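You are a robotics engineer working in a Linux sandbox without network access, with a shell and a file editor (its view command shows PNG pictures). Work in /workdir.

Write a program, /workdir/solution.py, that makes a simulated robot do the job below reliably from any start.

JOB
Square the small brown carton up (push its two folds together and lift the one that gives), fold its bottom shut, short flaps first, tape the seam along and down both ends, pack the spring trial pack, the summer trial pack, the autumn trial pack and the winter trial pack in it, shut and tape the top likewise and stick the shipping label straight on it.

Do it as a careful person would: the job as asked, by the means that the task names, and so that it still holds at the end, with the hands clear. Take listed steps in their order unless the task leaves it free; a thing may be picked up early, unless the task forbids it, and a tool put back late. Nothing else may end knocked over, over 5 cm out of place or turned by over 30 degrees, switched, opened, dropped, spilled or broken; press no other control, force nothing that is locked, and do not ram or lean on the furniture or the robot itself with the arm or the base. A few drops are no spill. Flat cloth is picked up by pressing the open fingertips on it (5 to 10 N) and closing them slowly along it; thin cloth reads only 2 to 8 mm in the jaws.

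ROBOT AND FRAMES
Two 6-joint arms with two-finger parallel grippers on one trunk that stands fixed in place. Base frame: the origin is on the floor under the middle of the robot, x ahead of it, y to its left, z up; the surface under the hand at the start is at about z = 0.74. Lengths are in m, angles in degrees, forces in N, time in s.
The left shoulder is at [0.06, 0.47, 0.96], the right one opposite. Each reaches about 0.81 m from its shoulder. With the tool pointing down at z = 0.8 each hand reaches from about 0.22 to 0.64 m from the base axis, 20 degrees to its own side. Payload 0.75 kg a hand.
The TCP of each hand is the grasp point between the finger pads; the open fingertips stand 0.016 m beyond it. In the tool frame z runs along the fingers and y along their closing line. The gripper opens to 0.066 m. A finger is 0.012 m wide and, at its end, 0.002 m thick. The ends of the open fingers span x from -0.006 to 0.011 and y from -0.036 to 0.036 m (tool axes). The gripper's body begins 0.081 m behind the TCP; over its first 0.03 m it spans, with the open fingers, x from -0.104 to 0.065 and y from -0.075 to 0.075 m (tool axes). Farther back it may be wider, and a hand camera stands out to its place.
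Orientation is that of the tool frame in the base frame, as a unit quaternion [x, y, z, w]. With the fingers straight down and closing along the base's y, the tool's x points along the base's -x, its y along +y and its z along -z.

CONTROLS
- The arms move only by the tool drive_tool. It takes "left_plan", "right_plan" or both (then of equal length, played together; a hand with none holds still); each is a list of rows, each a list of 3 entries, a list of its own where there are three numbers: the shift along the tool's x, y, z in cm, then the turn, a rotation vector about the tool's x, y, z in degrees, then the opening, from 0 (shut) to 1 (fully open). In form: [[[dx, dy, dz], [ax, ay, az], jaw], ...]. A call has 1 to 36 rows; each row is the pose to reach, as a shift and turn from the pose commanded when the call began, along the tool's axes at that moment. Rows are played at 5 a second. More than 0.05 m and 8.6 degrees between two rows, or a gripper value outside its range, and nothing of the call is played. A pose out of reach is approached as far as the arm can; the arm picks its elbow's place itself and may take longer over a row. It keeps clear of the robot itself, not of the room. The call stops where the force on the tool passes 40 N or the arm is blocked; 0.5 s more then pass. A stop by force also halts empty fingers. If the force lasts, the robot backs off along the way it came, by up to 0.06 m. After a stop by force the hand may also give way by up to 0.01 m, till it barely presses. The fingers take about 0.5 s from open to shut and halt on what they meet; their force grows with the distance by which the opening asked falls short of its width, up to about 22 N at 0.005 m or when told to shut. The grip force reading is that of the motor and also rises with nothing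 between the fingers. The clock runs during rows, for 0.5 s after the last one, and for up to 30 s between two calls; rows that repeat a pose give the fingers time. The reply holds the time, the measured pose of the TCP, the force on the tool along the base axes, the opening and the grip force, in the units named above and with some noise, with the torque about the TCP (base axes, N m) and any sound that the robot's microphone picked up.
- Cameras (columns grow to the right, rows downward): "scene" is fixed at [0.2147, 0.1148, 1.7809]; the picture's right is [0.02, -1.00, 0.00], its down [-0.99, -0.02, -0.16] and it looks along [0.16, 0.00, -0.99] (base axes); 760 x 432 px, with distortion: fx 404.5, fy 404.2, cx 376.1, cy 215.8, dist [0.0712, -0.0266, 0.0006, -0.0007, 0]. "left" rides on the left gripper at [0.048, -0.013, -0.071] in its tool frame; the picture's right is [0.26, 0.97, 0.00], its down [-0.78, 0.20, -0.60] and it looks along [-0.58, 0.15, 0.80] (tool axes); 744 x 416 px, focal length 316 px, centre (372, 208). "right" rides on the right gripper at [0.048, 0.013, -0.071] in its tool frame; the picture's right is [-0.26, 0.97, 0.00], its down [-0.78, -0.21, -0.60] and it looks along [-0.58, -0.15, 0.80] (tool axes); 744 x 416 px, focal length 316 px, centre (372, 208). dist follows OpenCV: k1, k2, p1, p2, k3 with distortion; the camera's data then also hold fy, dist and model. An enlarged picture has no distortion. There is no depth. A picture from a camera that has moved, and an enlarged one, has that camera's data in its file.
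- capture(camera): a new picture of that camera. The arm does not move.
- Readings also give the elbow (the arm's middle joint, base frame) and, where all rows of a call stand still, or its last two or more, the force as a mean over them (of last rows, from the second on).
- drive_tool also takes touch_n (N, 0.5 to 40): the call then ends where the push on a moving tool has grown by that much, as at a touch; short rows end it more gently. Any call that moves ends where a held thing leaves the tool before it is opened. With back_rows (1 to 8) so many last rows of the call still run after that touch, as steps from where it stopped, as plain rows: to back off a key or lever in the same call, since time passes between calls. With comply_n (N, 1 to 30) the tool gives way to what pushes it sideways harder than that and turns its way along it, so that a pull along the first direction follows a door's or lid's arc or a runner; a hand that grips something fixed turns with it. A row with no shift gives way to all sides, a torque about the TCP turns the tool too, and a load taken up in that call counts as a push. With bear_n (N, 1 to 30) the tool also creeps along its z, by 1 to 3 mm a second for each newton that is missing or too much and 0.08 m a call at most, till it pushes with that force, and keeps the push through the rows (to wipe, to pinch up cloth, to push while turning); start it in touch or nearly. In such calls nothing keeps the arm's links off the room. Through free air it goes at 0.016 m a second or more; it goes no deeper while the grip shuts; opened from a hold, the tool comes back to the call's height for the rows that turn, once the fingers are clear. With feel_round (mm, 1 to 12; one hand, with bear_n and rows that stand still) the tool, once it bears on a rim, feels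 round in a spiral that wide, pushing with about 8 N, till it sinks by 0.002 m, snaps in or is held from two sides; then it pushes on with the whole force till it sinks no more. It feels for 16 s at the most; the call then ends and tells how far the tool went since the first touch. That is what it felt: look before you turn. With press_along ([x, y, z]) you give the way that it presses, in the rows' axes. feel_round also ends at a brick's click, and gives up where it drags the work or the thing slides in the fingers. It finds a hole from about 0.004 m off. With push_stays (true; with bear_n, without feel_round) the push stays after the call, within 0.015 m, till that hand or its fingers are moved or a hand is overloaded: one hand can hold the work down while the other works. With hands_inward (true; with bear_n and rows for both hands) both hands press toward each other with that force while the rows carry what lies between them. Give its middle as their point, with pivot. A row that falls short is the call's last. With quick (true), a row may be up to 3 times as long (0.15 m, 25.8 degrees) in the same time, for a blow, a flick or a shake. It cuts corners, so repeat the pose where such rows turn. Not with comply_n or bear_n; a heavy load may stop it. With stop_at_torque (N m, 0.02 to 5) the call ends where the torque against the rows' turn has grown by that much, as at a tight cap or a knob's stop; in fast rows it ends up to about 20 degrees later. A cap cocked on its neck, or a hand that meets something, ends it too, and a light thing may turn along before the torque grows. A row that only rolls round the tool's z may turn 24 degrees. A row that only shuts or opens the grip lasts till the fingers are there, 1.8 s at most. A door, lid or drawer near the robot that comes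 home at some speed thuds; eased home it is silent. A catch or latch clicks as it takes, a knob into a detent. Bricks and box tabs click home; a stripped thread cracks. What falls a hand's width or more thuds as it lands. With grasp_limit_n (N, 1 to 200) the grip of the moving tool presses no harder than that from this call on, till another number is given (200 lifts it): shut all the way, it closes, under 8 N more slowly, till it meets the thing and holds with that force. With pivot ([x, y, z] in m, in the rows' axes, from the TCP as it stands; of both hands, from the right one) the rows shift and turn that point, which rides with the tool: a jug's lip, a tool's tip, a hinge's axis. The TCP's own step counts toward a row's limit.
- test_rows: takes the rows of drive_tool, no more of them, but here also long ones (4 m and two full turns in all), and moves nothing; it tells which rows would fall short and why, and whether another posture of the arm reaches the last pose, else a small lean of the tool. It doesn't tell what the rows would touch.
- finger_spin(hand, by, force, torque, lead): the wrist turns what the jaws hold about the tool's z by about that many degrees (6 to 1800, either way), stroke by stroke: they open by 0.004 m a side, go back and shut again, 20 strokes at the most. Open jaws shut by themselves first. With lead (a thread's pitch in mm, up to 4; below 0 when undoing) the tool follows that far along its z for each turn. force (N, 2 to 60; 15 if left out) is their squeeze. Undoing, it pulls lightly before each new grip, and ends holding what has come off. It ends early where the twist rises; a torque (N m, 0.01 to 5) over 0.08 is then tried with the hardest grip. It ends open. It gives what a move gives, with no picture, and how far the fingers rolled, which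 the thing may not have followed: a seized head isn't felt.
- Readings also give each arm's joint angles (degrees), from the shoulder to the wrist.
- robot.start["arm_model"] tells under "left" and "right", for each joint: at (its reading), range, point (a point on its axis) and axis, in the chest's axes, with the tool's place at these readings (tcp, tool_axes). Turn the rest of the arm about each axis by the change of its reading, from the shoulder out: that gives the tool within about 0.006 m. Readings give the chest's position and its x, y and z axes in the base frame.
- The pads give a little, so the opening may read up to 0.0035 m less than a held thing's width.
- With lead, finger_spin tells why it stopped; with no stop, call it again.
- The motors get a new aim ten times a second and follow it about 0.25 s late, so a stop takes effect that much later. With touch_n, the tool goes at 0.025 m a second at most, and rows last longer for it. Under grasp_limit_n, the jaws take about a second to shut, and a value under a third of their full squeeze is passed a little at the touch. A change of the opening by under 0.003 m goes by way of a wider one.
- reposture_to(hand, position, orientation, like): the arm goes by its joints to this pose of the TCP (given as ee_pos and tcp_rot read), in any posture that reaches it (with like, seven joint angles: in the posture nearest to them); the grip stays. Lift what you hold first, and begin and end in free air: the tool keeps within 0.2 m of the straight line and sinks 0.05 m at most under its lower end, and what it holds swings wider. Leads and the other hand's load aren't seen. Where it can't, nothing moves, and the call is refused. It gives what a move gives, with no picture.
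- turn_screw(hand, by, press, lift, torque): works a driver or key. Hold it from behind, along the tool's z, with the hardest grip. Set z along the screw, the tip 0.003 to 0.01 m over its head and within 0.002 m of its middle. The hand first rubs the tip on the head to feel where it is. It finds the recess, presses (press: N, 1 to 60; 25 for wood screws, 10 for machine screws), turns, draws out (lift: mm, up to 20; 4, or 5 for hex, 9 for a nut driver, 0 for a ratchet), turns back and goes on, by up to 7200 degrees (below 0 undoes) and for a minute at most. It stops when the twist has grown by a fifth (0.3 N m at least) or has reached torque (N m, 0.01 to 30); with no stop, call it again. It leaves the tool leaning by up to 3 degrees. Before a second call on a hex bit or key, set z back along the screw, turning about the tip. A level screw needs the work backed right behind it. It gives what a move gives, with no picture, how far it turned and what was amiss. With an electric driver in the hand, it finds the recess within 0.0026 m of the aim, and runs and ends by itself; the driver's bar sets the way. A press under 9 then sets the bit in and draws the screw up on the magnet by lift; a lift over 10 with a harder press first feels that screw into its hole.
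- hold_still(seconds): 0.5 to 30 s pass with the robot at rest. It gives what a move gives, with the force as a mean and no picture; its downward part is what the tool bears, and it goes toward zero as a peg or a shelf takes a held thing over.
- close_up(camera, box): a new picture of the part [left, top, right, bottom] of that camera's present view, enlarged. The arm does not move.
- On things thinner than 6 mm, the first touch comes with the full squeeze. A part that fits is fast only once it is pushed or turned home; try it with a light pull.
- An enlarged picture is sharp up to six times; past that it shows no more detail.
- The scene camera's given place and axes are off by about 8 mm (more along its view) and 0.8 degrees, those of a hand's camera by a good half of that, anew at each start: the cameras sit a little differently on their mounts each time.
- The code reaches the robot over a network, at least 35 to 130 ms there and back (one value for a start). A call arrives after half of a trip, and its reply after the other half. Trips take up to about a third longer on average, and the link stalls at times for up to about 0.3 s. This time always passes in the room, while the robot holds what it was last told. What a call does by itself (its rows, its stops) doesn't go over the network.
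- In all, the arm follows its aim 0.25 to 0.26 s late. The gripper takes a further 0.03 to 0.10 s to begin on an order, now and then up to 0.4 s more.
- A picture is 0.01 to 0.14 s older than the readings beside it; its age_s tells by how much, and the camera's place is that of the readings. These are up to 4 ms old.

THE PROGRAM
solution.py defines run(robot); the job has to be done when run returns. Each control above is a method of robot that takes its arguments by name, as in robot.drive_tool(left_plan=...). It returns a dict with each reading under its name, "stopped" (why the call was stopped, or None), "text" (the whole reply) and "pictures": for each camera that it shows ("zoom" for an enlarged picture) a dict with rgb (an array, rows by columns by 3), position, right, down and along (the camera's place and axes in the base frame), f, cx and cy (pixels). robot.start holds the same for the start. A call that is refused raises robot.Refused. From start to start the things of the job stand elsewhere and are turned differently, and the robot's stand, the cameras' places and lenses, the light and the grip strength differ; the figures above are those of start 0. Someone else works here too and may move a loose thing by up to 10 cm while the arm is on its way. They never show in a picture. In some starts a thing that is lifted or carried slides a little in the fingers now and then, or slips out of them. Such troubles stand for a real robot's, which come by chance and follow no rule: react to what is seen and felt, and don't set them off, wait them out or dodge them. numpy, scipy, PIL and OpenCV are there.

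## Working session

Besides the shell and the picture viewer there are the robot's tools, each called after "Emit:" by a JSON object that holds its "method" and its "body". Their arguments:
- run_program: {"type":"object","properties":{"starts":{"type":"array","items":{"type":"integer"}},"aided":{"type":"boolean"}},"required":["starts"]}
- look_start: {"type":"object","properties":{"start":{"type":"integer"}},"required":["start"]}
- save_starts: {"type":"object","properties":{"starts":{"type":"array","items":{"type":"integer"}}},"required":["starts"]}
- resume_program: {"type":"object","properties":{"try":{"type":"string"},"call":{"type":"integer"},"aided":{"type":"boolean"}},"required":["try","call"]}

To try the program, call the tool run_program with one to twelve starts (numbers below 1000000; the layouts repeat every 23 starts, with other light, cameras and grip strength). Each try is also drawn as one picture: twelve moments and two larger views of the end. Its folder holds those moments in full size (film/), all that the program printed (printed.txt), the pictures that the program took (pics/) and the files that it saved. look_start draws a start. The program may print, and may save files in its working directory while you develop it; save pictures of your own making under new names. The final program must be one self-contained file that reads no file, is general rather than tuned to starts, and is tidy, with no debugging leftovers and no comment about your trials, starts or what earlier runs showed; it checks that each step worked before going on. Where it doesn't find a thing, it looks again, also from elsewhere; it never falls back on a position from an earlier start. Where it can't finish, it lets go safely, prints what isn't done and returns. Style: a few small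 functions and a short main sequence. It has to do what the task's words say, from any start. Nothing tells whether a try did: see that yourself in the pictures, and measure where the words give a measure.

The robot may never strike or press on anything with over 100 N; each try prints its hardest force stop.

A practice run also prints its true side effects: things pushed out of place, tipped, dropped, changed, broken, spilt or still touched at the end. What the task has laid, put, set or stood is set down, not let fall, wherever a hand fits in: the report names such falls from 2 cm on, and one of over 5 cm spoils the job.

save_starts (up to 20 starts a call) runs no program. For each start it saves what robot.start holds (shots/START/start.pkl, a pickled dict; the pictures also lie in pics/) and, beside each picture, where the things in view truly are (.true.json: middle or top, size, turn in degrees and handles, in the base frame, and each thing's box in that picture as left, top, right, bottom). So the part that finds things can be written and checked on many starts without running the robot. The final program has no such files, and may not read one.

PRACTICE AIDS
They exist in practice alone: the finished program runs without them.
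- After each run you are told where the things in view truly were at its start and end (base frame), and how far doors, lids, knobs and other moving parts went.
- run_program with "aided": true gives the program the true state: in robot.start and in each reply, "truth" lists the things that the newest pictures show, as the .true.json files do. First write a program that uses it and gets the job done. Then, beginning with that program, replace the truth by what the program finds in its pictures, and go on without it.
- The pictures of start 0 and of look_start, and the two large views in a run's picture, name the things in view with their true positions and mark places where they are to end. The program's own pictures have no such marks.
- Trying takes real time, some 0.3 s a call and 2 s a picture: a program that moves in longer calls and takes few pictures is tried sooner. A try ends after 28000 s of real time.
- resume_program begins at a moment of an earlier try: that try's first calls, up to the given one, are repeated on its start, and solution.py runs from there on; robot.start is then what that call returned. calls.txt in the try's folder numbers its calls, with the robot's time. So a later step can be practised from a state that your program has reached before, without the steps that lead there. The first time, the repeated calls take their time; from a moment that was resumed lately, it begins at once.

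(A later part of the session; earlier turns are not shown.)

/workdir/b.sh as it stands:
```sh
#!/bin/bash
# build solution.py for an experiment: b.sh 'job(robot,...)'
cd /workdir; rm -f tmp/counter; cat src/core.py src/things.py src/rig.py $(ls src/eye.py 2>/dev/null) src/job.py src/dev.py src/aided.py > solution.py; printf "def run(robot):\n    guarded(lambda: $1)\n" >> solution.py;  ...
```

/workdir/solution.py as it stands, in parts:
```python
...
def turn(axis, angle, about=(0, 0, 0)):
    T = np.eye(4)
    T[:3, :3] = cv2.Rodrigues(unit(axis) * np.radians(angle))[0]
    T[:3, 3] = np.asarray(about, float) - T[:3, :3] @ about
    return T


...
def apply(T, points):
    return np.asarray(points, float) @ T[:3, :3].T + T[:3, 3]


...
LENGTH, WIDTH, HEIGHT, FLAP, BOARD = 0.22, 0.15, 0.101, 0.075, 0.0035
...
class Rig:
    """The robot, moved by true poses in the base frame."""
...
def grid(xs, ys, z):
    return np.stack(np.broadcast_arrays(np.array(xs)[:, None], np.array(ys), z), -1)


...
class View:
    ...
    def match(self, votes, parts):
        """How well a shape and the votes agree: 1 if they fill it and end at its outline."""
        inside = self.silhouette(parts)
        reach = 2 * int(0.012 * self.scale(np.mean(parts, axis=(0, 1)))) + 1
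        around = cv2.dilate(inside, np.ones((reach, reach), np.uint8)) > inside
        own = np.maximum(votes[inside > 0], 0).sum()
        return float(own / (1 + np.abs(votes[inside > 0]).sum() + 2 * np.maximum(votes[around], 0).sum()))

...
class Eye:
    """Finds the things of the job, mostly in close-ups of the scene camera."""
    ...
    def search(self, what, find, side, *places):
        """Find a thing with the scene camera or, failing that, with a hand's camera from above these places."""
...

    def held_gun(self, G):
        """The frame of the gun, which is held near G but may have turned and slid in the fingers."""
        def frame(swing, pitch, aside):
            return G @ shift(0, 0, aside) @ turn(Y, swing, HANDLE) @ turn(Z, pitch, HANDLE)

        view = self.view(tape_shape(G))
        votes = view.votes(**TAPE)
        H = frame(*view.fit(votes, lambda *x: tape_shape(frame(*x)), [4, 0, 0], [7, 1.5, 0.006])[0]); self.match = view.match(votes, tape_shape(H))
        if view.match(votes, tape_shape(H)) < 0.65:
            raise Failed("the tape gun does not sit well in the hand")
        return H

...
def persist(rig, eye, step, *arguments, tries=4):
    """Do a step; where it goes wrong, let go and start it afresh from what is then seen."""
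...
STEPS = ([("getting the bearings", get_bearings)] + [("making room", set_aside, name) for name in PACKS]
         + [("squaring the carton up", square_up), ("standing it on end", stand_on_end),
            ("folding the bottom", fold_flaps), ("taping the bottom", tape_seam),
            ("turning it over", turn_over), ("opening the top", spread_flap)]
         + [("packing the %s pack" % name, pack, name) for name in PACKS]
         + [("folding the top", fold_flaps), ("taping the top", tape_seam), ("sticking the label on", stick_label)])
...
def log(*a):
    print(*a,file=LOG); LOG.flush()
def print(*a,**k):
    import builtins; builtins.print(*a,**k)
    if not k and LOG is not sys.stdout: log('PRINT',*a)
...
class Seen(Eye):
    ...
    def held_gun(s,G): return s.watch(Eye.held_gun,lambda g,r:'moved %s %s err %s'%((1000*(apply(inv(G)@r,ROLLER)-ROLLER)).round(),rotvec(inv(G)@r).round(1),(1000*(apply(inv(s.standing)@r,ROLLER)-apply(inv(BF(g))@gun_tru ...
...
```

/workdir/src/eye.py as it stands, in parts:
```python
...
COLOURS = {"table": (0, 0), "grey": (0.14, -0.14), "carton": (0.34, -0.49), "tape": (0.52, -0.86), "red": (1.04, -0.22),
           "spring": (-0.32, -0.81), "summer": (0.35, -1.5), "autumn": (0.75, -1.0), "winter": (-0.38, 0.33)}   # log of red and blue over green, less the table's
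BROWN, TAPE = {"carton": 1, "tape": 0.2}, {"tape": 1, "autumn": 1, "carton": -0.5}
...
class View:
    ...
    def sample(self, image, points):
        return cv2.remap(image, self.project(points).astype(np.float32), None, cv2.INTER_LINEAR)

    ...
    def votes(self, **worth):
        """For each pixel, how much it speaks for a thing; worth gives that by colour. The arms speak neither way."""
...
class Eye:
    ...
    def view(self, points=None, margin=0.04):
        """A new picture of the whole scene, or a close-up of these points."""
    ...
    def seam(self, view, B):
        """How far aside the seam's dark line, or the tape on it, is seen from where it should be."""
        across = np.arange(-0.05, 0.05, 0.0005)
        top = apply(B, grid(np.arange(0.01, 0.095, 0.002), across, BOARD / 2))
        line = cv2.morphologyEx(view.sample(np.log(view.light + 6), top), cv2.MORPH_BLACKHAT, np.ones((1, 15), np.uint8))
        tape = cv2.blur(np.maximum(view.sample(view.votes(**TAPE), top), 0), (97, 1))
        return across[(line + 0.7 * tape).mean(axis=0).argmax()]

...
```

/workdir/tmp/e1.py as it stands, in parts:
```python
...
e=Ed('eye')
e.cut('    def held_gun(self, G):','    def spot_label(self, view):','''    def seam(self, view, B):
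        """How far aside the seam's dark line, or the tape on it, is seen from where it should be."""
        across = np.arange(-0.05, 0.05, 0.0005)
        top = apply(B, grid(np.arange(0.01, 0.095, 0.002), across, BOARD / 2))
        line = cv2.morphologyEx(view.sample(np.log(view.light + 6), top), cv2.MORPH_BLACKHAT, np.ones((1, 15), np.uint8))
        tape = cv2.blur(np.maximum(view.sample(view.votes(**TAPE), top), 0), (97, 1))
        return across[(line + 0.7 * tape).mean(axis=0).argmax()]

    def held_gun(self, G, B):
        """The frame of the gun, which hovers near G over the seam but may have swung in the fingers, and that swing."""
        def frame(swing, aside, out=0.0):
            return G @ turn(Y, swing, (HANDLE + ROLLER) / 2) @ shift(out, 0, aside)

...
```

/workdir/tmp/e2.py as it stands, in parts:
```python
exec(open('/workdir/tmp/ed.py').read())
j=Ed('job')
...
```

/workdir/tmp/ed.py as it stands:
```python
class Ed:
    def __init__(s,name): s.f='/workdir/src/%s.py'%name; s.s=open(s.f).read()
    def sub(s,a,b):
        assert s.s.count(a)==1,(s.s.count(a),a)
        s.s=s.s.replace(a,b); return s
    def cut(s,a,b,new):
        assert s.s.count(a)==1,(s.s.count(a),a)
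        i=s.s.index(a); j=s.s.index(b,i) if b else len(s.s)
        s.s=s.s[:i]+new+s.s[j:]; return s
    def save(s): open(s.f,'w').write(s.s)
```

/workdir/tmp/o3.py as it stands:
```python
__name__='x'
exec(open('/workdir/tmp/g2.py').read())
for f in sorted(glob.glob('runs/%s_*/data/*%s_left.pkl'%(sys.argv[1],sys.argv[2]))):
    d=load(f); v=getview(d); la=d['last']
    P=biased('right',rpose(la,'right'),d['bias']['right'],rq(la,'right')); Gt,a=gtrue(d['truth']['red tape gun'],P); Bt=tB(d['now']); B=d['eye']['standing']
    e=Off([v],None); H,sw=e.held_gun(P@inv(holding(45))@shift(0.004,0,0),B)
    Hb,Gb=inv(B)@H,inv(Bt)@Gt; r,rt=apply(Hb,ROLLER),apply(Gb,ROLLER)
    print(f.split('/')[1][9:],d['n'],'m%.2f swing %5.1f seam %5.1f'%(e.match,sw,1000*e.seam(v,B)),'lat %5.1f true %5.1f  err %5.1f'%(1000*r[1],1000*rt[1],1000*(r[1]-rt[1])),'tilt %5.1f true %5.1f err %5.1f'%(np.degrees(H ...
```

View /workdir/tmp/a.png

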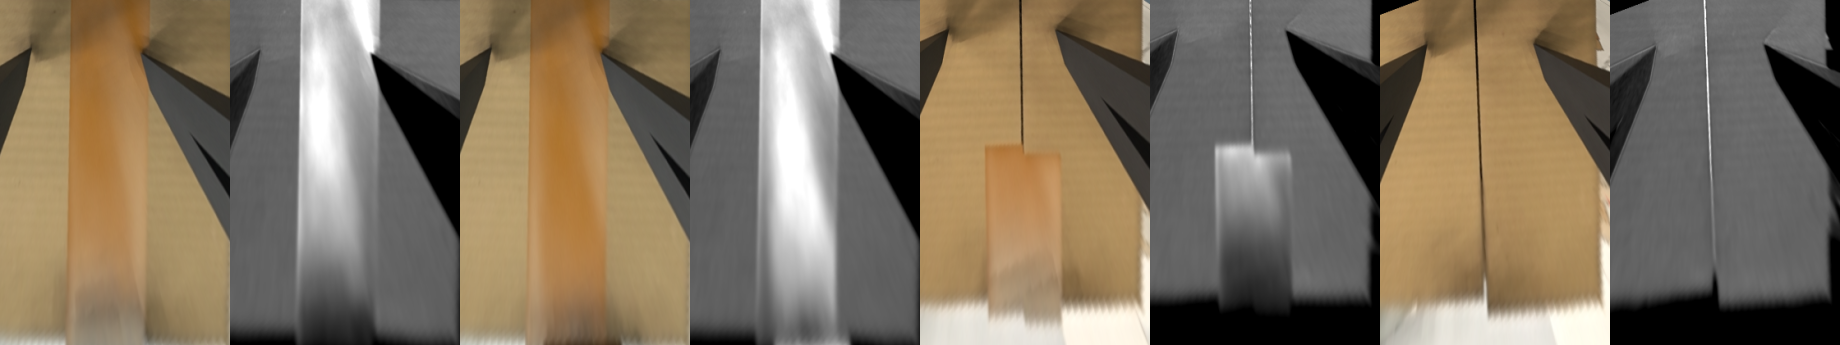

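```bash
cd /workdir && python3 - <<'E'
exec(open('/workdir/tmp/ed.py').read())
e=Ed('eye')
e.sub('np.arange(0.01, 0.095, 0.002), across','np.arange(-0.035, 0.075, 0.002), across')
e.sub('''        tape = cv2.blur(np.maximum(view.sample(view.votes(**TAPE), top), 0), (97, 1))
        return across[(line + 0.7 * tape).mean(axis=0).argmax()]''','''        red = view.sample(view.chroma, top)[..., 0] - view.tint[0][0] - COLOURS["carton"][0]
        tape = cv2.blur(np.clip(red, 0.03, 0.12), (97, 1), borderType=cv2.BORDER_REPLICATE)
        return across[(line + 8 * tape).mean(axis=0).argmax()]''')
e.save()
E
python3 tmp/o3.py 097 over_seam
```

```text
231 262 m0.95 swing  -0.4 seam   3.0 lat  -1.2 true  -4.2  err   2.9 tilt   3.8 true   5.0 err  -1.1
231 294 m0.92 swing   2.6 seam   2.5 lat  11.4 true   9.2  err   2.2 tilt   1.2 true   3.0 err  -1.8
233 272 m0.98 swing  -2.0 seam -10.5 lat   4.9 true   1.6  err   3.3 tilt   4.2 true   4.0 err   0.2
233 304 m0.97 swing   0.6 seam -11.0 lat  17.9 true  14.3  err   3.7 tilt   1.6 true   2.0 err  -0.4
233 433 m0.97 swing   0.5 seam  -5.0 lat  -1.5 true  -0.5  err  -1.0 tilt   3.2 true   4.0 err  -0.8
233 467 m0.95 swing   0.9 seam  -4.5 lat   8.3 true   8.8  err  -0.6 tilt   3.2 true   3.0 err   0.2
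234 270 m0.98 swing  -2.3 seam   1.0 lat   1.0 true   2.5  err  -1.5 tilt   2.3 true   1.0 err   1.3
234 304 m0.98 swing   0.5 seam  -2.5 lat  14.6 true  14.3  err   0.3 tilt  -0.6 true  -1.0 err   0.4
236 295 m0.91 swing   6.3 seam  -8.0 lat   4.8 true   3.3  err   1.5 tilt   3.4 true   2.0 err   1.4
236 329 m0.89 swing   7.8 seam  -8.5 lat  10.9 true   5.6  err   5.3 tilt   2.8 true   3.0 err  -0.2
238 253 m0.98 swing  -4.6 seam   2.0 lat  -2.4 true  -4.5  err   2.0 tilt   4.5 true   4.0 err   0.4
238 285 m0.97 swing  -4.0 seam   1.5 lat   6.2 true   2.6  err   3.5 tilt   3.6 true   4.0 err  -0.4
239 316 m0.92 swing  -1.4 seam  -6.5 lat  -7.0 true  -6.0  err  -1.0 tilt  12.8 true  11.9 err   0.9
239 350 m0.95 swing  -7.3 seam -10.0 lat -19.4 true -19.7  err   0.2 tilt  19.2 true  18.7 err   0.6
239 423 m0.93 swing   1.8 seam  -5.0 lat  -5.1 true  -3.4  err  -1.7 tilt  12.0 true  10.9 err   1.1
239 457 m0.81 swing  -5.8 seam  -8.5 lat -21.0 true -23.1  err   2.1 tilt  20.3 true  19.6 err   0.7
242 275 m0.88 swing   8.2 seam   0.5 lat   0.2 true  -3.3  err   3.5 tilt   2.8 true   3.0 err  -0.2
242 307 m0.86 swing   7.2 seam   0.0 lat   1.9 true   1.6  err   0.3 tilt   4.2 true   4.0 err   0.2
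244 298 m0.92 swing  -1.6 seam   0.0 lat  -2.1 true  -1.8  err  -0.3 tilt   3.8 true   3.0 err   0.8
244 330 m0.89 swing  -4.6 seam  -3.0 lat  -2.1 true   0.8  err  -2.9 tilt   7.3 true   5.0 err   2.3
246 264 m0.92 swing  -1.7 seam  -9.0 lat  -6.6 true -11.9  err   5.3 tilt   9.6 true   9.0 err   0.6
246 296 m0.87 swing  -1.6 seam -10.0 lat  -1.7 true  -9.7  err   8.0 tilt  10.0 true  10.9 err  -0.9
246 434 m0.92 swing   9.9 seam  -8.0 lat   1.6 true  -1.6  err   3.2 tilt   5.3 true   5.0 err   0.3
246 466 m0.90 swing   9.6 seam  -7.5 lat   8.8 true   5.5  err   3.4 tilt   6.2 true   5.0 err   1.2
```

```bash
cd /workdir && python3 - <<'E'
exec(open('/workdir/tmp/ed.py').read())
e=Ed('eye')
e.cut('    def seam(self, view, B):','    def held_gun(self','''    def seam(self, view, B):
        """How far aside the right end of the seam's dark line, or of the tape on it, is seen from where it should be."""
        across, found = np.arange(-0.05, 0.05, 0.0005), []
        for by in range(-3, 4):
            top = apply(B @ turn(Z, by, 0.1 * X), grid(np.arange(-0.035, 0.075, 0.002), across, BOARD / 2))
            line = cv2.morphologyEx(np.log(view.sample(view.light, top) + 6), cv2.MORPH_BLACKHAT, np.ones((1, 15), np.uint8))
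            red = view.sample(view.chroma, top)[..., 0] - view.tint[0][0] - COLOURS["carton"][0]
            score = (line + 8 * cv2.blur(np.clip(red, 0.03, 0.12), (97, 1), borderType=cv2.BORDER_REPLICATE)).mean(axis=0)
            found.append((score.max() - 0.003 * abs(by), across[score.argmax()]))
        return max(found)[1]

''')
e.save()
E
python3 tmp/o3.py 097 over_seam | awk '{print $1,$2,$7,$13,$19}' | tr '\n' ';'
cat > mk.py <<'E'
"""Build the final solution.py from src/, without the development hooks."""
import re,ast,sys
parts=[open('/workdir/src/%s.py'%n).read() for n in ('core','things','rig','eye','job','main')]
s=''.join(parts)
def strip(line):
    while True:
        m=re.search(r'; (log\(|eye\.note\(|self\.note\(|self\.warn\(|self\.match = |self\.x = )',line)
        if not m: return line
        depth=0; k=m.start()+2; q=None
        while k<len(line):
            c=line[k]
            if q: q=None if c==q else q
            elif c in '"\'': q=c
            elif c in '([{': depth+=1
            elif c in ')]}': depth-=1
            elif c==';' and depth==0: break
            elif c=='#' and depth==0:
                while line[k-1]==' ': k-=1
                break
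            k+=1
        line=line[:m.start()]+line[k:]
s='\n'.join(strip(l) for l in s.split('\n') if not re.match(r'\s*(log\(|self\.match = )',l))
s=re.sub(r'\n    def (note|warn)\(self, \*a\):\n        pass\n','',s)
assert not re.search(r'\blog\(|\.note\(|\.warn\(|self\.match\b',s.replace('np.log(','')),re.findall(r'.*(?:\blog\(|\.note\(|\.warn\(|self\.match\b).*',s.replace('np.log(',''))
ast.parse(s); open(sys.argv[1] if len(sys.argv)>1 else '/workdir/solution.py','w').write(s); print(len(s.split('\n')),'lines')
E
cat > src/main.py <<'E'


def run(robot):
    rig = Rig(robot)
    eye = Eye(rig)
    for done, (_, step, *arguments) in enumerate(STEPS):
        try:
            persist(rig, eye, step, *arguments)
        except (Failed, robot.Refused):
            print("Not done: " + ", ".join(dict.fromkeys(what for what, *_ in STEPS[done:])) + ".")
            return
    print("The carton is packed, taped and labelled.")
E
python3 mk.py tmp/final.py; python3 -m pyflakes tmp/final.py 2>&1 | head; ./b.sh 'job(robot,notes=1,tries=3)'
```

```text
231 262 7.0 -1.1 -1.1;231 294 6.5 -1.8 -1.8;233 272 -7.0 -0.2 0.2;233 304 -7.5 0.2 -0.4;233 433 -6.5 0.5 -0.8;233 467 -4.5 -0.6 0.2;234 270 1.0 -1.5 1.3;234 304 -4.0 1.8 0.4;236 295 -4.5 -2.0 1.4;236 329 -5.0 1.8 -0.2;238 253 4.0 0.0 0.4;238 285 3.5 1.5 -0.4;239 316 -6.5 -1.0 0.9;239 350 -10.0 0.2 0.6;239 423 -3.0 -3.7 1.1;239 457 -8.5 2.1 0.7;242 275 2.5 1.5 -0.2;242 307 2.0 -1.7 0.2;244 298 0.0 -0.3 0.8;244 330 -5.0 -0.9 2.3;246 264 -5.5 1.8 0.6;246 296 -6.0 4.0 -0.9;246 434 -8.0 3.2 0.3;246 466 -5.5 1.4 1.2;1790 lines
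python3.13: No module named pyflakes
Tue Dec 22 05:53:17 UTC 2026
```

```bash
cd /workdir && ./b.sh 'job(robot,notes=2,tries=3)'
```

```text
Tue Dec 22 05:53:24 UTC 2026
```

Emit:
{"method": "run_program", "body": {"starts": [253,254,255,256,257,258,259,260,261,262,263,264], "aided": true}}

```text
start 253: the program ran to its end; ended at 1091 s after 664 calls; force stops 0; side effects: none; picture: runs/098_start253/film.png
truly, at the start (base frame, m): small brown carton middle [0.422, -0.049, 0.742], turned -72.0 degrees; spring trial pack middle [0.416, 0.207, 0.76], turned 101.0 degrees; small brown carton inside top [0.38, -0.063, 0.818], turned -72.0 degrees; summer trial pack middle [0.287, 0.164, 0.76], turned -169.0 degrees; autumn trial pack middle [0.307, 0.321, 0.76], turned 146.0 degrees; winter trial pack middle [0.529, 0.353, 0.76], turned -103.0 degrees; shipping label middle [0.596, 0.231, 0.815], turned -95.0 degrees; small brown carton left bottom flap middle [0.33, -0.042, 0.748], turned to 0.0 degrees (shut 90.0, open 0.0); small brown carton front bottom flap middle [0.338, -0.077, 0.742], turned to 0.0 degrees (shut 90.0, open 0.0); small brown carton left wall middle [0.411, -0.015, 0.748], turned to 2.0 degrees (shut 90.0, open 0.0); small brown carton back bottom flap middle [0.385, -0.219, 0.751], turned to 0.0 degrees (shut 90.0, open 0.0); small brown carton left top flap middle [0.491, 0.011, 0.748], turned to 0.0 degrees (shut 90.0, open 0.0); small brown carton back wall middle [0.469, -0.191, 0.751], turned to 178.0 degrees (shut 90.0, open 0.0); small brown carton front top flap middle [0.506, -0.021, 0.742], turned to 0.0 degrees (shut 90.0, open 0.0); small brown carton back top flap middle [0.553, -0.163, 0.751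], turned to 0.0 degrees (shut 90.0, open 0.0); label feeder middle [0.622, 0.229, 0.777], turned -95.0 degrees
truly, at the end (base frame, m): small brown carton middle [0.431, -0.086, 0.792], turned -46.0 degrees; shipping label middle [0.403, -0.118, 0.845], turned -135.0 degrees; small brown carton back top flap middle [0.349, -0.167, 0.843], turned to 89.8 degrees (shut 90.0, open 0.0); small brown carton back wall middle [0.322, -0.193, 0.792], turned to 90.3 degrees (shut 90.0, open 0.0); small brown carton right top flap middle [0.428, -0.192, 0.839], turned to 90.0 degrees (shut 90.0, open 0.0); red tape gun middle [0.481, -0.414, 0.769], turned 23.0 degrees; small brown carton right wall middle [0.455, -0.22, 0.792], turned to 89.7 degrees (shut 90.0, open 0.0); small brown carton front top flap middle [0.404, -0.112, 0.843], turned to 90.3 degrees (shut 90.0, open 0.0); small brown carton left top flap middle [0.325, -0.087, 0.839], turned to 89.9 degrees (shut 90.0, open 0.0); small brown carton left wall middle [0.298, -0.06, 0.792], turned to 89.7 degrees (shut 90.0, open 0.0)
truly, parts that move: small brown carton left bottom flap turns from 90 (shut) to 0 (open) degrees: 0 at the start, -8.5 to 104.3 on the way, 89.7 at the end; small brown carton front bottom flap turns from 90 (shut) to 0 (open) degrees: 0 at the start, 0 to 90.3 on the way, 89.8 at the end; small brown carton left wall turns from 90 (shut) to 0 (open) degrees: 2 at the start, 2 to 135 on the way, 89.7 at the end; small brown carton back bottom flap turns from 90 (shut) to 0 (open) degrees: 0 at the start, 0 to 90.3 on the way, 89.9 at the end; small brown carton left top flap turns from 90 (shut) to 0 (open) degrees: 0 at the start, 0 to 98 on the way, 89.9 at the end; small brown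 carton back wall turns from 90 (shut) to 0 (open) degrees: 178 at the start, 45 to 178 on the way, 90.3 at the end; small brown carton front top flap turns from 90 (shut) to 0 (open) degrees: 0 at the start, -43.7 to 90.3 on the way, 90.3 at the end; small brown carton back top flap turns from 90 (shut) to 0 (open) degrees: 0 at the start, -3.5 to 90.3 on the way, 89.8 at the end
The label lies 1.0 degrees off the carton's length.

start 254: the program ran to its end; ended at 1235 s after 723 calls; force stops 0; side effects: none; picture: runs/098_start254/film.png
truly, at the start (base frame, m): small brown carton middle [0.471, -0.083, 0.742], turned -66.0 degrees; spring trial pack middle [0.389, 0.313, 0.76], turned -138.0 degrees; small brown carton inside top [0.43, -0.101, 0.818], turned -66.0 degrees; summer trial pack middle [0.411, 0.159, 0.76], turned 133.0 degrees; autumn trial pack middle [0.486, 0.291, 0.76], turned -173.0 degrees; winter trial pack middle [0.525, 0.175, 0.76], turned -89.0 degrees; shipping label middle [0.652, 0.165, 0.815], turned -118.0 degrees; small brown carton left bottom flap middle [0.379, -0.085, 0.748], turned to 0.0 degrees (shut 90.0, open 0.0); small brown carton front bottom flap middle [0.389, -0.119, 0.742], turned to 0.0 degrees (shut 90.0, open 0.0); small brown carton left wall middle [0.456, -0.051, 0.748], turned to 2.0 degrees (shut 90.0, open 0.0); small brown carton left top flap middle [0.534, -0.016, 0.748], turned to 0.0 degrees (shut 90.0, open 0.0); small brown carton back bottom flap middle [0.45, -0.256, 0.751], turned to 0.0 degrees (shut 90.0, open 0.0); small brown carton front top flap middle [0.552, -0.047, 0.742], turned to 0.0 degrees (shut 90.0, open 0.0); small brown carton back wall middle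 [0.531, -0.22, 0.751], turned to 178.0 degrees (shut 90.0, open 0.0); label feeder middle [0.675, 0.153, 0.777], turned -118.0 degrees; small brown carton back top flap middle [0.612, -0.184, 0.751], turned to 0.0 degrees (shut 90.0, open 0.0)
truly, at the end (base frame, m): small brown carton middle [0.462, -0.085, 0.792], turned -46.0 degrees; shipping label middle [0.431, -0.121, 0.845], turned -135.0 degrees; small brown carton back wall middle [0.352, -0.193, 0.792], turned to 90.1 degrees (shut 90.0, open 0.0); small brown carton back top flap middle [0.379, -0.166, 0.843], turned to 89.7 degrees (shut 90.0, open 0.0); red tape gun middle [0.598, -0.469, 0.769], turned 25.0 degrees; autumn lawn feed pack middle [0.02, 0.805, 1.054], turned 90.0 degrees
truly, parts that move: small brown carton left bottom flap turns from 90 (shut) to 0 (open) degrees: 0 at the start, -9 to 104.1 on the way, 89.7 at the end; small brown carton front bottom flap turns from 90 (shut) to 0 (open) degrees: 0 at the start, -1.4 to 90.3 on the way, 90 at the end; small brown carton left wall turns from 90 (shut) to 0 (open) degrees: 2 at the start, 2 to 135 on the way, 89.9 at the end; small brown carton left top flap turns from 90 (shut) to 0 (open) degrees: 0 at the start, 0 to 98 on the way, 90 at the end; small brown carton back bottom flap turns from 90 (shut) to 0 (open) degrees: 0 at the start, -1.5 to 90.3 on the way, 90 at the end; small brown carton front top flap turns from 90 (shut) to 0 (open) degrees: 0 at the start, -45.9 to 90.3 on the way, 90.3 at the end; small brown carton back wall turns from 90 (shut) to 0 (open) degrees: 178 at the start, 45 to 178 on the way, 90.1 at the end; small brown carton back top flap turns from 90 (shut) to 0 (open) degrees: 0 at the start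, -2.4 to 90.3 on the way, 89.7 at the end
pack: a pose is out of reach
pack: a pose is out of reach
The label lies 0.6 degrees off the carton's length.

start 255: the program ran to its end; ended at 1482 s after 956 calls; force stops 0; side effects: none; picture: runs/098_start255/film.png
truly, at the start (base frame, m): spring trial pack middle [0.426, 0.154, 0.76], turned 113.0 degrees; small brown carton inside top [0.355, -0.045, 0.818], turned -90.0 degrees; summer trial pack middle [0.271, 0.159, 0.76], turned -18.0 degrees; autumn trial pack middle [0.437, 0.348, 0.76], turned -51.0 degrees; winter trial pack middle [0.578, 0.106, 0.76], turned -167.0 degrees; shipping label middle [0.555, 0.23, 0.815], turned -90.0 degrees; small brown carton left bottom flap middle [0.315, -0.01, 0.748], turned to 0.0 degrees (shut 90.0, open 0.0); small brown carton front bottom flap middle [0.311, -0.045, 0.742], turned to 0.0 degrees (shut 90.0, open 0.0); small brown carton left wall middle [0.4, -0.01, 0.748], turned to 2.0 degrees (shut 90.0, open 0.0); label feeder middle [0.581, 0.23, 0.777], turned -90.0 degrees; small brown carton back bottom flap middle [0.311, -0.195, 0.751], turned to 0.0 degrees (shut 90.0, open 0.0); small brown carton left top flap middle [0.485, -0.01, 0.748], turned to 0.0 degrees (shut 90.0, open 0.0); small brown carton back wall middle [0.4, -0.195, 0.751], turned to 178.0 degrees (shut 90.0, open 0.0); small brown carton front top flap middle [0.489, -0.045, 0.742], turned to 0.0 degrees (shut 90.0, open 0.0); small brown carton back top flap middle [0.489, -0.195, 0.751], turned to 0.0 degrees (shut 90.0, open 0.0)
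truly, at the end (base frame, m): small brown carton middle [0.427, -0.093, 0.792], turned -47.0 degrees; shipping label middle [0.555, 0.23, 0.815], turned -90.0 degrees; small brown carton back top flap middle [0.342, -0.172, 0.844], turned to 89.1 degrees (shut 90.0, open 0.0); red tape gun middle [0.437, -0.457, 0.769], turned 16.0 degrees; small brown carton back wall middle [0.314, -0.198, 0.792], turned to 90.0 degrees (shut 90.0, open 0.0); small brown carton right top flap middle [0.421, -0.2, 0.839], turned to 90.0 degrees (shut 90.0, open 0.0); small brown carton right wall middle [0.447, -0.228, 0.792], turned to 90.0 degrees (shut 90.0, open 0.0); small brown carton front top flap middle [0.399, -0.12, 0.843], turned to 90.3 degrees (shut 90.0, open 0.0); small brown carton left top flap middle [0.32, -0.092, 0.839], turned to 90.0 degrees (shut 90.0, open 0.0); small brown carton left wall middle [0.294, -0.064, 0.792], turned to 90.0 degrees (shut 90.0, open 0.0)
truly, parts that move: small brown carton left bottom flap turns from 90 (shut) to 0 (open) degrees: 0 at the start, -5.8 to 104.7 on the way, 89.7 at the end; small brown carton front bottom flap turns from 90 (shut) to 0 (open) degrees: 0 at the start, 0 to 90.3 on the way, 90 at the end; small brown carton left wall turns from 90 (shut) to 0 (open) degrees: 2 at the start, 2 to 135 on the way, 90 at the end; small brown carton back bottom flap turns from 90 (shut) to 0 (open) degrees: 0 at the start, 0 to 90.3 on the way, 90 at the end; small brown carton left top flap turns from 90 (shut) to 0 (open) degrees: 0 at the start, 0 to 98.1 on the way, 90 at the end; small brown carton back wall turns from 90 (shut) to 0 (open) degrees: 178 at the start, 45 to 178 on the way, 90 at the end; small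 brown carton front top flap turns from 90 (shut) to 0 (open) degrees: 0 at the start, -49.6 to 90.3 on the way, 90.3 at the end; small brown carton back top flap turns from 90 (shut) to 0 (open) degrees: 0 at the start, -3.6 to 90.3 on the way, 89.1 at the end
pack: a finger has come down on the summer pack
pack: a pose is out of reach
pack: the summer pack has slipped out of the fingers
tape seam: the tape does not run down both ends
tape seam: the tape does not run down both ends
tape seam: the tape does not run down both ends

start 256: the program ran to its end; ended at 1090 s after 666 calls; force stops 0; side effects: none; picture: runs/098_start256/film.png
truly, at the start (base frame, m): small brown carton middle [0.499, -0.096, 0.742], turned -93.0 degrees; spring trial pack middle [0.444, 0.108, 0.76], turned -13.0 degrees; small brown carton inside top [0.454, -0.094, 0.818], turned -93.0 degrees; summer trial pack middle [0.333, 0.234, 0.76], turned -126.0 degrees; autumn trial pack middle [0.416, 0.394, 0.76], turned -137.0 degrees; winter trial pack middle [0.555, 0.07, 0.76], turned 83.0 degrees; shipping label middle [0.565, 0.259, 0.815], turned -80.0 degrees; small brown carton left bottom flap middle [0.415, -0.057, 0.748], turned to 0.0 degrees (shut 90.0, open 0.0); small brown carton front bottom flap middle [0.41, -0.091, 0.742], turned to 0.0 degrees (shut 90.0, open 0.0); small brown carton left wall middle [0.5, -0.061, 0.748], turned to 2.0 degrees (shut 90.0, open 0.0); small brown carton back bottom flap middle [0.402, -0.241, 0.751], turned to 0.0 degrees (shut 90.0, open 0.0); label feeder middle [0.59, 0.264, 0.777], turned -80.0 degrees; small brown carton back wall middle [0.491, -0.246, 0.751], turned to 178.0 degrees (shut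 90.0, open 0.0); small brown carton left top flap middle [0.585, -0.065, 0.748], turned to 0.0 degrees (shut 90.0, open 0.0); small brown carton front top flap middle [0.587, -0.1, 0.742], turned to 0.0 degrees (shut 90.0, open 0.0); small brown carton back top flap middle [0.58, -0.25, 0.751], turned to 0.0 degrees (shut 90.0, open 0.0)
truly, at the end (base frame, m): small brown carton middle [0.431, -0.089, 0.792], turned -48.0 degrees; shipping label middle [0.397, -0.128, 0.845], turned -139.0 degrees; small brown carton back top flap middle [0.347, -0.169, 0.843], turned to 89.9 degrees (shut 90.0, open 0.0); small brown carton back wall middle [0.319, -0.195, 0.792], turned to 90.8 degrees (shut 90.0, open 0.0); red tape gun middle [0.458, -0.471, 0.769], turned 28.0 degrees; small brown carton right top flap middle [0.425, -0.197, 0.839], turned to 90.0 degrees (shut 90.0, open 0.0); small brown carton right wall middle [0.451, -0.225, 0.792], turned to 89.2 degrees (shut 90.0, open 0.0); small brown carton front top flap middle [0.403, -0.115, 0.843], turned to 90.3 degrees (shut 90.0, open 0.0); small brown carton left top flap middle [0.326, -0.087, 0.839], turned to 90.0 degrees (shut 90.0, open 0.0); small brown carton left wall middle [0.299, -0.06, 0.792], turned to 89.2 degrees (shut 90.0, open 0.0); label feeder middle [0.59, 0.264, 0.777], turned -80.0 degrees; small brown carton left bottom flap middle [0.326, -0.087, 0.745], turned to 89.7 degrees (shut 90.0, open 0.0)
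truly, parts that move: small brown carton left bottom flap turns from 90 (shut) to 0 (open) degrees: 0 at the start, -8.1 to 104.9 on the way, 89.7 at the end; small brown carton front bottom flap turns from 90 (shut) to 0 (open) degrees: 0 at the start, 0 to 90.3 on the way, 90 at the end; small brown carton left wall turns from 90 (shut) to 0 (open) degrees: 2 at the start, 2 to 135 on the way, 89.2 at the end; small brown carton back bottom flap turns from 90 (shut) to 0 (open) degrees: 0 at the start, 0 to 90.3 on the way, 90 at the end; small brown carton back wall turns from 90 (shut) to 0 (open) degrees: 178 at the start, 45 to 178 on the way, 90.8 at the end; small brown carton left top flap turns from 90 (shut) to 0 (open) degrees: 0 at the start, 0 to 98 on the way, 90 at the end; small brown carton front top flap turns from 90 (shut) to 0 (open) degrees: 0 at the start, -46.2 to 90.3 on the way, 90.3 at the end; small brown carton back top flap turns from 90 (shut) to 0 (open) degrees: 0 at the start, -2.8 to 90.3 on the way, 89.9 at the end
The label lies 0.8 degrees off the carton's length.

start 257: the program ran to its end; ended at 1079 s after 642 calls; force stops 0; side effects: none; picture: runs/098_start257/film.png
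truly, at the start (base frame, m): small brown carton middle [0.45, -0.101, 0.742], turned -91.0 degrees; spring trial pack middle [0.393, 0.392, 0.76], turned 35.0 degrees; small brown carton inside top [0.406, -0.1, 0.818], turned -91.0 degrees; summer trial pack middle [0.362, 0.263, 0.76], turned -177.0 degrees; autumn trial pack middle [0.472, 0.203, 0.76], turned 2.0 degrees; winter trial pack middle [0.36, 0.132, 0.76], turned -140.0 degrees; shipping label middle [0.604, 0.239, 0.815], turned -70.0 degrees; small brown carton left bottom flap middle [0.366, -0.064, 0.748], turned to 0.0 degrees (shut 90.0, open 0.0); small brown carton front bottom flap middle [0.361, -0.099, 0.742], turned to 0.0 degrees (shut 90.0, open 0.0); small brown carton left wall middle [0.451, -0.066, 0.748], turned to 2.0 degrees (shut 90.0, open 0.0); label feeder middle [0.629, 0.248, 0.777], turned -70.0 degrees; small brown carton left top flap middle [0.536, -0.067, 0.748], turned to 0.0 degrees (shut 90.0, open 0.0); small brown carton front top flap middle [0.539, -0.102, 0.742], turned to 0.0 degrees (shut 90.0, open 0.0); small brown carton back bottom flap middle [0.359, -0.249, 0.751], turned to 0.0 degrees (shut 90.0, open 0.0); small brown carton back wall middle [0.448, -0.251, 0.751], turned to 178.0 degrees (shut 90.0, open 0.0); small brown carton back top flap middle [0.537, -0.252, 0.751], turned to 0.0 degrees (shut 90.0, open 0.0)
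truly, at the end (base frame, m): small brown carton middle [0.432, -0.095, 0.792], turned -46.0 degrees; shipping label middle [0.395, -0.13, 0.845], turned -137.0 degrees; small brown carton back top flap middle [0.348, -0.176, 0.843], turned to 89.8 degrees (shut 90.0, open 0.0); small brown carton back wall middle [0.321, -0.202, 0.792], turned to 90.3 degrees (shut 90.0, open 0.0); small brown carton right top flap middle [0.427, -0.202, 0.839], turned to 90.0 degrees (shut 90.0, open 0.0); red tape gun middle [0.491, -0.452, 0.769], turned -27.0 degrees; small brown carton right wall middle [0.453, -0.23, 0.792], turned to 89.7 degrees (shut 90.0, open 0.0); small brown carton front top flap middle [0.404, -0.122, 0.843], turned to 90.3 degrees (shut 90.0, open 0.0); small brown carton left top flap middle [0.325, -0.095, 0.839], turned to 90.0 degrees (shut 90.0, open 0.0); small brown carton left wall middle [0.299, -0.068, 0.792], turned to 89.7 degrees (shut 90.0, open 0.0)
truly, parts that move: small brown carton left bottom flap turns from 90 (shut) to 0 (open) degrees: 0 at the start, -8.3 to 105 on the way, 89.7 at the end; small brown carton front bottom flap turns from 90 (shut) to 0 (open) degrees: 0 at the start, 0 to 90.3 on the way, 90 at the end; small brown carton left wall turns from 90 (shut) to 0 (open) degrees: 2 at the start, 2 to 135 on the way, 89.7 at the end; small brown carton left top flap turns from 90 (shut) to 0 (open) degrees: 0 at the start, 0 to 98 on the way, 90 at the end; small brown carton front top flap turns from 90 (shut) to 0 (open) degrees: 0 at the start, -49.1 to 90.3 on the way, 90.3 at the end; small brown carton back bottom flap turns from 90 (shut) to 0 (open) degrees: 0 at the start, 0 to 90.3 on the way, 90 at the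 end; small brown carton back wall turns from 90 (shut) to 0 (open) degrees: 178 at the start, 45 to 178 on the way, 90.3 at the end; small brown carton back top flap turns from 90 (shut) to 0 (open) degrees: 0 at the start, -4.2 to 90.3 on the way, 89.8 at the end
The label lies 0.0 degrees off the carton's length.

start 258: the program ran to its end; ended at 1053 s after 648 calls; force stops 0; side effects: none; picture: runs/098_start258/film.png
truly, at the start (base frame, m): spring trial pack middle [0.301, 0.263, 0.76], turned -143.0 degrees; small brown carton inside top [0.284, -0.083, 0.818], turned -71.0 degrees; summer trial pack middle [0.337, 0.142, 0.76], turned 25.0 degrees; autumn trial pack middle [0.481, 0.297, 0.76], turned -169.0 degrees; winter trial pack middle [0.476, 0.159, 0.76], turned -125.0 degrees; shipping label middle [0.625, 0.184, 0.815], turned -80.0 degrees; small brown carton left wall middle [0.315, -0.035, 0.748], turned to 2.0 degrees (shut 90.0, open 0.0); small brown carton left top flap middle [0.395, -0.008, 0.748], turned to 0.0 degrees (shut 90.0, open 0.0); small brown carton front top flap middle [0.41, -0.04, 0.742], turned to 0.0 degrees (shut 90.0, open 0.0); small brown carton left bottom flap middle [0.235, -0.063, 0.748], turned to 0.0 degrees (shut 90.0, open 0.0); small brown carton front bottom flap middle [0.242, -0.097, 0.742], turned to 0.0 degrees (shut 90.0, open 0.0); small brown carton back wall middle [0.375, -0.21, 0.751], turned to 178.0 degrees (shut 90.0, open 0.0); small brown carton back top flap middle [0.459, -0.182, 0.751], turned to 0.0 degrees (shut 90.0, open 0.0); small brown carton back bottom flap middle [0.291, -0.239, 0.751], turned to 0.0 degrees (shut 90.0, open 0.0); label feeder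 middle [0.651, 0.188, 0.777], turned -80.0 degrees; leaflet middle [0.744, -0.125, 0.873], turned -76.0 degrees
truly, at the end (base frame, m): small brown carton middle [0.433, -0.089, 0.792], turned -47.0 degrees; shipping label middle [0.399, -0.128, 0.845], turned -138.0 degrees; small brown carton back top flap middle [0.349, -0.168, 0.843], turned to 89.9 degrees (shut 90.0, open 0.0); small brown carton back wall middle [0.321, -0.194, 0.792], turned to 90.4 degrees (shut 90.0, open 0.0); small brown carton right top flap middle [0.427, -0.195, 0.839], turned to 90.0 degrees (shut 90.0, open 0.0); red tape gun middle [0.468, -0.473, 0.769], turned 15.0 degrees; small brown carton right wall middle [0.453, -0.223, 0.792], turned to 89.6 degrees (shut 90.0, open 0.0); small brown carton front top flap middle [0.405, -0.114, 0.843], turned to 90.3 degrees (shut 90.0, open 0.0); small brown carton left top flap middle [0.327, -0.087, 0.839], turned to 90.0 degrees (shut 90.0, open 0.0); small brown carton left wall middle [0.301, -0.059, 0.792], turned to 89.6 degrees (shut 90.0, open 0.0)
truly, parts that move: small brown carton left wall turns from 90 (shut) to 0 (open) degrees: 2 at the start, 2 to 135 on the way, 89.6 at the end; small brown carton left top flap turns from 90 (shut) to 0 (open) degrees: 0 at the start, 0 to 98 on the way, 90 at the end; small brown carton front top flap turns from 90 (shut) to 0 (open) degrees: 0 at the start, -52.7 to 90.3 on the way, 90.3 at the end; small brown carton left bottom flap turns from 90 (shut) to 0 (open) degrees: 0 at the start, -6.7 to 105.2 on the way, 89.7 at the end; small brown carton front bottom flap turns from 90 (shut) to 0 (open) degrees: 0 at the start, 0 to 90.3 on the way, 90 at the end; small brown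 carton back wall turns from 90 (shut) to 0 (open) degrees: 178 at the start, 45 to 178 on the way, 90.4 at the end; small brown carton back top flap turns from 90 (shut) to 0 (open) degrees: 0 at the start, -3.1 to 90.3 on the way, 89.9 at the end; small brown carton back bottom flap turns from 90 (shut) to 0 (open) degrees: 0 at the start, 0 to 90.3 on the way, 90 at the end
The label lies 1.7 degrees off the carton's length.

start 259: the program ran to its end; ended at 1114 s after 689 calls; force stops 0; side effects: none; picture: runs/098_start259/film.png
truly, at the start (base frame, m): small brown carton middle [0.386, -0.087, 0.742], turned -74.0 degrees; spring trial pack middle [0.427, 0.173, 0.76], turned -177.0 degrees; small brown carton inside top [0.343, -0.099, 0.818], turned -74.0 degrees; summer trial pack middle [0.408, 0.336, 0.76], turned 13.0 degrees; autumn trial pack middle [0.638, 0.08, 0.76], turned 27.0 degrees; winter trial pack middle [0.313, 0.116, 0.76], turned -51.0 degrees; shipping label middle [0.603, 0.214, 0.815], turned -80.0 degrees; small brown carton left bottom flap middle [0.294, -0.077, 0.748], turned to 0.0 degrees (shut 90.0, open 0.0); small brown carton left wall middle [0.376, -0.053, 0.748], turned to 2.0 degrees (shut 90.0, open 0.0); small brown carton front bottom flap middle [0.301, -0.112, 0.742], turned to 0.0 degrees (shut 90.0, open 0.0); small brown carton left top flap middle [0.457, -0.029, 0.748], turned to 0.0 degrees (shut 90.0, open 0.0); small brown carton front top flap middle [0.471, -0.062, 0.742], turned to 0.0 degrees (shut 90.0, open 0.0); small brown carton back bottom flap middle [0.343, -0.256, 0.751], turned to 0.0 degrees (shut 90.0, open 0.0); small brown carton back wall middle [0.428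, -0.231, 0.751], turned to 178.0 degrees (shut 90.0, open 0.0); small brown carton back top flap middle [0.513, -0.206, 0.751], turned to 0.0 degrees (shut 90.0, open 0.0); label feeder middle [0.628, 0.219, 0.777], turned -80.0 degrees
truly, at the end (base frame, m): small brown carton middle [0.431, -0.084, 0.792], turned -47.0 degrees; shipping label middle [0.394, -0.121, 0.845], turned -137.0 degrees; red tape gun middle [0.451, -0.416, 0.769], turned 23.0 degrees; small brown carton back top flap middle [0.347, -0.164, 0.843], turned to 89.8 degrees (shut 90.0, open 0.0); small brown carton back wall middle [0.32, -0.19, 0.792], turned to 90.5 degrees (shut 90.0, open 0.0); small brown carton right top flap middle [0.426, -0.191, 0.839], turned to 90.0 degrees (shut 90.0, open 0.0); small brown carton right wall middle [0.452, -0.219, 0.792], turned to 89.5 degrees (shut 90.0, open 0.0); small brown carton front top flap middle [0.403, -0.11, 0.843], turned to 90.3 degrees (shut 90.0, open 0.0); small brown carton left top flap middle [0.325, -0.083, 0.839], turned to 90.0 degrees (shut 90.0, open 0.0); small brown carton left wall middle [0.299, -0.056, 0.792], turned to 89.5 degrees (shut 90.0, open 0.0)
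truly, parts that move: small brown carton left bottom flap turns from 90 (shut) to 0 (open) degrees: 0 at the start, -6.4 to 104.9 on the way, 89.7 at the end; small brown carton left wall turns from 90 (shut) to 0 (open) degrees: 2 at the start, 2 to 135 on the way, 89.5 at the end; small brown carton front bottom flap turns from 90 (shut) to 0 (open) degrees: 0 at the start, -1.5 to 90.3 on the way, 90 at the end; small brown carton left top flap turns from 90 (shut) to 0 (open) degrees: 0 at the start, 0 to 98.1 on the way, 90 at the end; small brown carton front top flap turns from 90 (shut) to 0 (open) degrees: 0 at the start, -45.2 to 90.3 on the way, 90.3 at the end; small brown carton back bottom flap turns from 90 (shut) to 0 (open) degrees: 0 at the start, -1.5 to 90.3 on the way, 90 at the end; small brown carton back wall turns from 90 (shut) to 0 (open) degrees: 178 at the start, 45 to 178 on the way, 90.5 at the end; small brown carton back top flap turns from 90 (shut) to 0 (open) degrees: 0 at the start, -4.1 to 90.3 on the way, 89.8 at the end
pack: a finger has come down on the spring pack
The label lies 0.5 degrees off the carton's length.

start 260: the program ran to its end; ended at 1103 s after 668 calls; force stops 0; side effects: none; picture: runs/098_start260/film.png
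truly, at the start (base frame, m): small brown carton middle [0.468, -0.067, 0.742], turned -105.0 degrees; spring trial pack middle [0.311, 0.347, 0.76], turned 128.0 degrees; small brown carton inside top [0.425, -0.056, 0.818], turned -105.0 degrees; summer trial pack middle [0.331, 0.203, 0.76], turned -8.0 degrees; autumn trial pack middle [0.447, 0.322, 0.76], turned 62.0 degrees; winter trial pack middle [0.427, 0.15, 0.76], turned 38.0 degrees; shipping label middle [0.555, 0.23, 0.815], turned -90.0 degrees; small brown carton left bottom flap middle [0.394, -0.011, 0.748], turned to 0.0 degrees (shut 90.0, open 0.0); small brown carton front bottom flap middle [0.382, -0.044, 0.742], turned to 0.0 degrees (shut 90.0, open 0.0); small brown carton back bottom flap middle [0.344, -0.189, 0.751], turned to 0.0 degrees (shut 90.0, open 0.0); label feeder middle [0.581, 0.23, 0.777], turned -90.0 degrees; small brown carton left wall middle [0.477, -0.033, 0.748], turned to 2.0 degrees (shut 90.0, open 0.0); small brown carton back wall middle [0.43, -0.212, 0.751], turned to 178.0 degrees (shut 90.0, open 0.0); small brown carton left top flap middle [0.559, -0.054, 0.748], turned to 0.0 degrees (shut 90.0, open 0.0); small brown carton front top flap middle [0.554, -0.089, 0.742], turned to 0.0 degrees (shut 90.0, open 0.0); small brown carton back top flap middle [0.516, -0.234, 0.751], turned to 0.0 degrees (shut 90.0, open 0.0)
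truly, at the end (base frame, m): small brown carton middle [0.435, -0.085, 0.792], turned -46.0 degrees; shipping label middle [0.405, -0.116, 0.845], turned -135.0 degrees; red tape gun middle [0.421, -0.445, 0.769], turned 16.0 degrees; small brown carton back wall middle [0.325, -0.193, 0.792], turned to 90.1 degrees (shut 90.0, open 0.0); small brown carton back top flap middle [0.353, -0.166, 0.843], turned to 89.9 degrees (shut 90.0, open 0.0); small brown carton right top flap middle [0.432, -0.192, 0.839], turned to 90.0 degrees (shut 90.0, open 0.0); small brown carton right wall middle [0.458, -0.219, 0.792], turned to 89.9 degrees (shut 90.0, open 0.0)
truly, parts that move: small brown carton left bottom flap turns from 90 (shut) to 0 (open) degrees: 0 at the start, -6 to 105.5 on the way, 89.7 at the end; small brown carton front bottom flap turns from 90 (shut) to 0 (open) degrees: 0 at the start, -1.5 to 90.3 on the way, 90 at the end; small brown carton back bottom flap turns from 90 (shut) to 0 (open) degrees: 0 at the start, -0.5 to 90.3 on the way, 90 at the end; small brown carton left wall turns from 90 (shut) to 0 (open) degrees: 2 at the start, 2 to 135 on the way, 89.9 at the end; small brown carton back wall turns from 90 (shut) to 0 (open) degrees: 178 at the start, 45 to 178 on the way, 90.1 at the end; small brown carton left top flap turns from 90 (shut) to 0 (open) degrees: 0 at the start, 0 to 98.1 on the way, 90 at the end; small brown carton front top flap turns from 90 (shut) to 0 (open) degrees: 0 at the start, -52 to 90.3 on the way, 90.3 at the end; small brown carton back top flap turns from 90 (shut) to 0 (open) degrees: 0 at the start, -4.1 to 90.3 on the way, 89.9 at the end
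pack: the autumn pack is not between the fingers
The label lies 0.0 degrees off the carton's length.

start 261: the program ran to its end; ended at 1079 s after 648 calls; force stops 0; side effects: none; picture: runs/098_start261/film.png
truly, at the start (base frame, m): small brown carton middle [0.406, -0.104, 0.742], turned -81.0 degrees; spring trial pack middle [0.454, 0.327, 0.76], turned 140.0 degrees; small brown carton inside top [0.362, -0.111, 0.818], turned -81.0 degrees; summer trial pack middle [0.338, 0.375, 0.76], turned -25.0 degrees; autumn trial pack middle [0.433, 0.16, 0.76], turned 52.0 degrees; winter trial pack middle [0.583, 0.166, 0.76], turned 120.0 degrees; shipping label middle [0.575, 0.329, 0.815], turned -117.0 degrees; small brown carton left bottom flap middle [0.316, -0.083, 0.748], turned to 0.0 degrees (shut 90.0, open 0.0); small brown carton left wall middle [0.4, -0.069, 0.748], turned to 2.0 degrees (shut 90.0, open 0.0); small brown carton front bottom flap middle [0.318, -0.118, 0.742], turned to 0.0 degrees (shut 90.0, open 0.0); small brown carton left top flap middle [0.484, -0.055, 0.748], turned to 0.0 degrees (shut 90.0, open 0.0); small brown carton front top flap middle [0.493, -0.089, 0.742], turned to 0.0 degrees (shut 90.0, open 0.0); small brown carton back bottom flap middle [0.343, -0.266, 0.751], turned to 0.0 degrees (shut 90.0, open 0.0); small brown carton back wall middle [0.43, -0.252, 0.751], turned to 178.0 degrees (shut 90.0, open 0.0); small brown carton back top flap middle [0.518, -0.237, 0.751], turned to 0.0 degrees (shut 90.0, open 0.0); label feeder middle [0.599, 0.317, 0.777], turned -117.0 degrees
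truly, at the end (base frame, m): small brown carton middle [0.431, -0.087, 0.792], turned -47.0 degrees; shipping label middle [0.403, -0.129, 0.845], turned -138.0 degrees; small brown carton back top flap middle [0.347, -0.167, 0.843], turned to 89.8 degrees (shut 90.0, open 0.0); small brown carton back wall middle [0.319, -0.193, 0.792], turned to 90.6 degrees (shut 90.0, open 0.0); small brown carton right top flap middle [0.425, -0.194, 0.839], turned to 90.0 degrees (shut 90.0, open 0.0); small brown carton right wall middle [0.451, -0.222, 0.792], turned to 89.4 degrees (shut 90.0, open 0.0); small brown carton front top flap middle [0.403, -0.113, 0.843], turned to 90.3 degrees (shut 90.0, open 0.0); small brown carton left top flap middle [0.325, -0.086, 0.839], turned to 90.0 degrees (shut 90.0, open 0.0); label feeder middle [0.599, 0.317, 0.777], turned -117.0 degrees; small brown carton left wall middle [0.299, -0.058, 0.792], turned to 89.4 degrees (shut 90.0, open 0.0)
truly, parts that move: small brown carton left bottom flap turns from 90 (shut) to 0 (open) degrees: 0 at the start, -6 to 104.6 on the way, 89.7 at the end; small brown carton left wall turns from 90 (shut) to 0 (open) degrees: 2 at the start, 2 to 135 on the way, 89.4 at the end; small brown carton front bottom flap turns from 90 (shut) to 0 (open) degrees: 0 at the start, 0 to 90.3 on the way, 90 at the end; small brown carton left top flap turns from 90 (shut) to 0 (open) degrees: 0 at the start, 0 to 98.1 on the way, 90 at the end; small brown carton front top flap turns from 90 (shut) to 0 (open) degrees: 0 at the start, -54 to 90.3 on the way, 90.3 at the end; small brown carton back bottom flap turns from 90 (shut) to 0 (open) degrees: 0 at the start, 0 to 90.3 on the way, 90 at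 the end; small brown carton back wall turns from 90 (shut) to 0 (open) degrees: 178 at the start, 45 to 178 on the way, 90.6 at the end; small brown carton back top flap turns from 90 (shut) to 0 (open) degrees: 0 at the start, -7.3 to 90.3 on the way, 89.8 at the end
The label lies 0.1 degrees off the carton's length.

start 262: the program ran to its end; ended at 1100 s after 659 calls; force stops 0; side effects: none; picture: runs/098_start262/film.png
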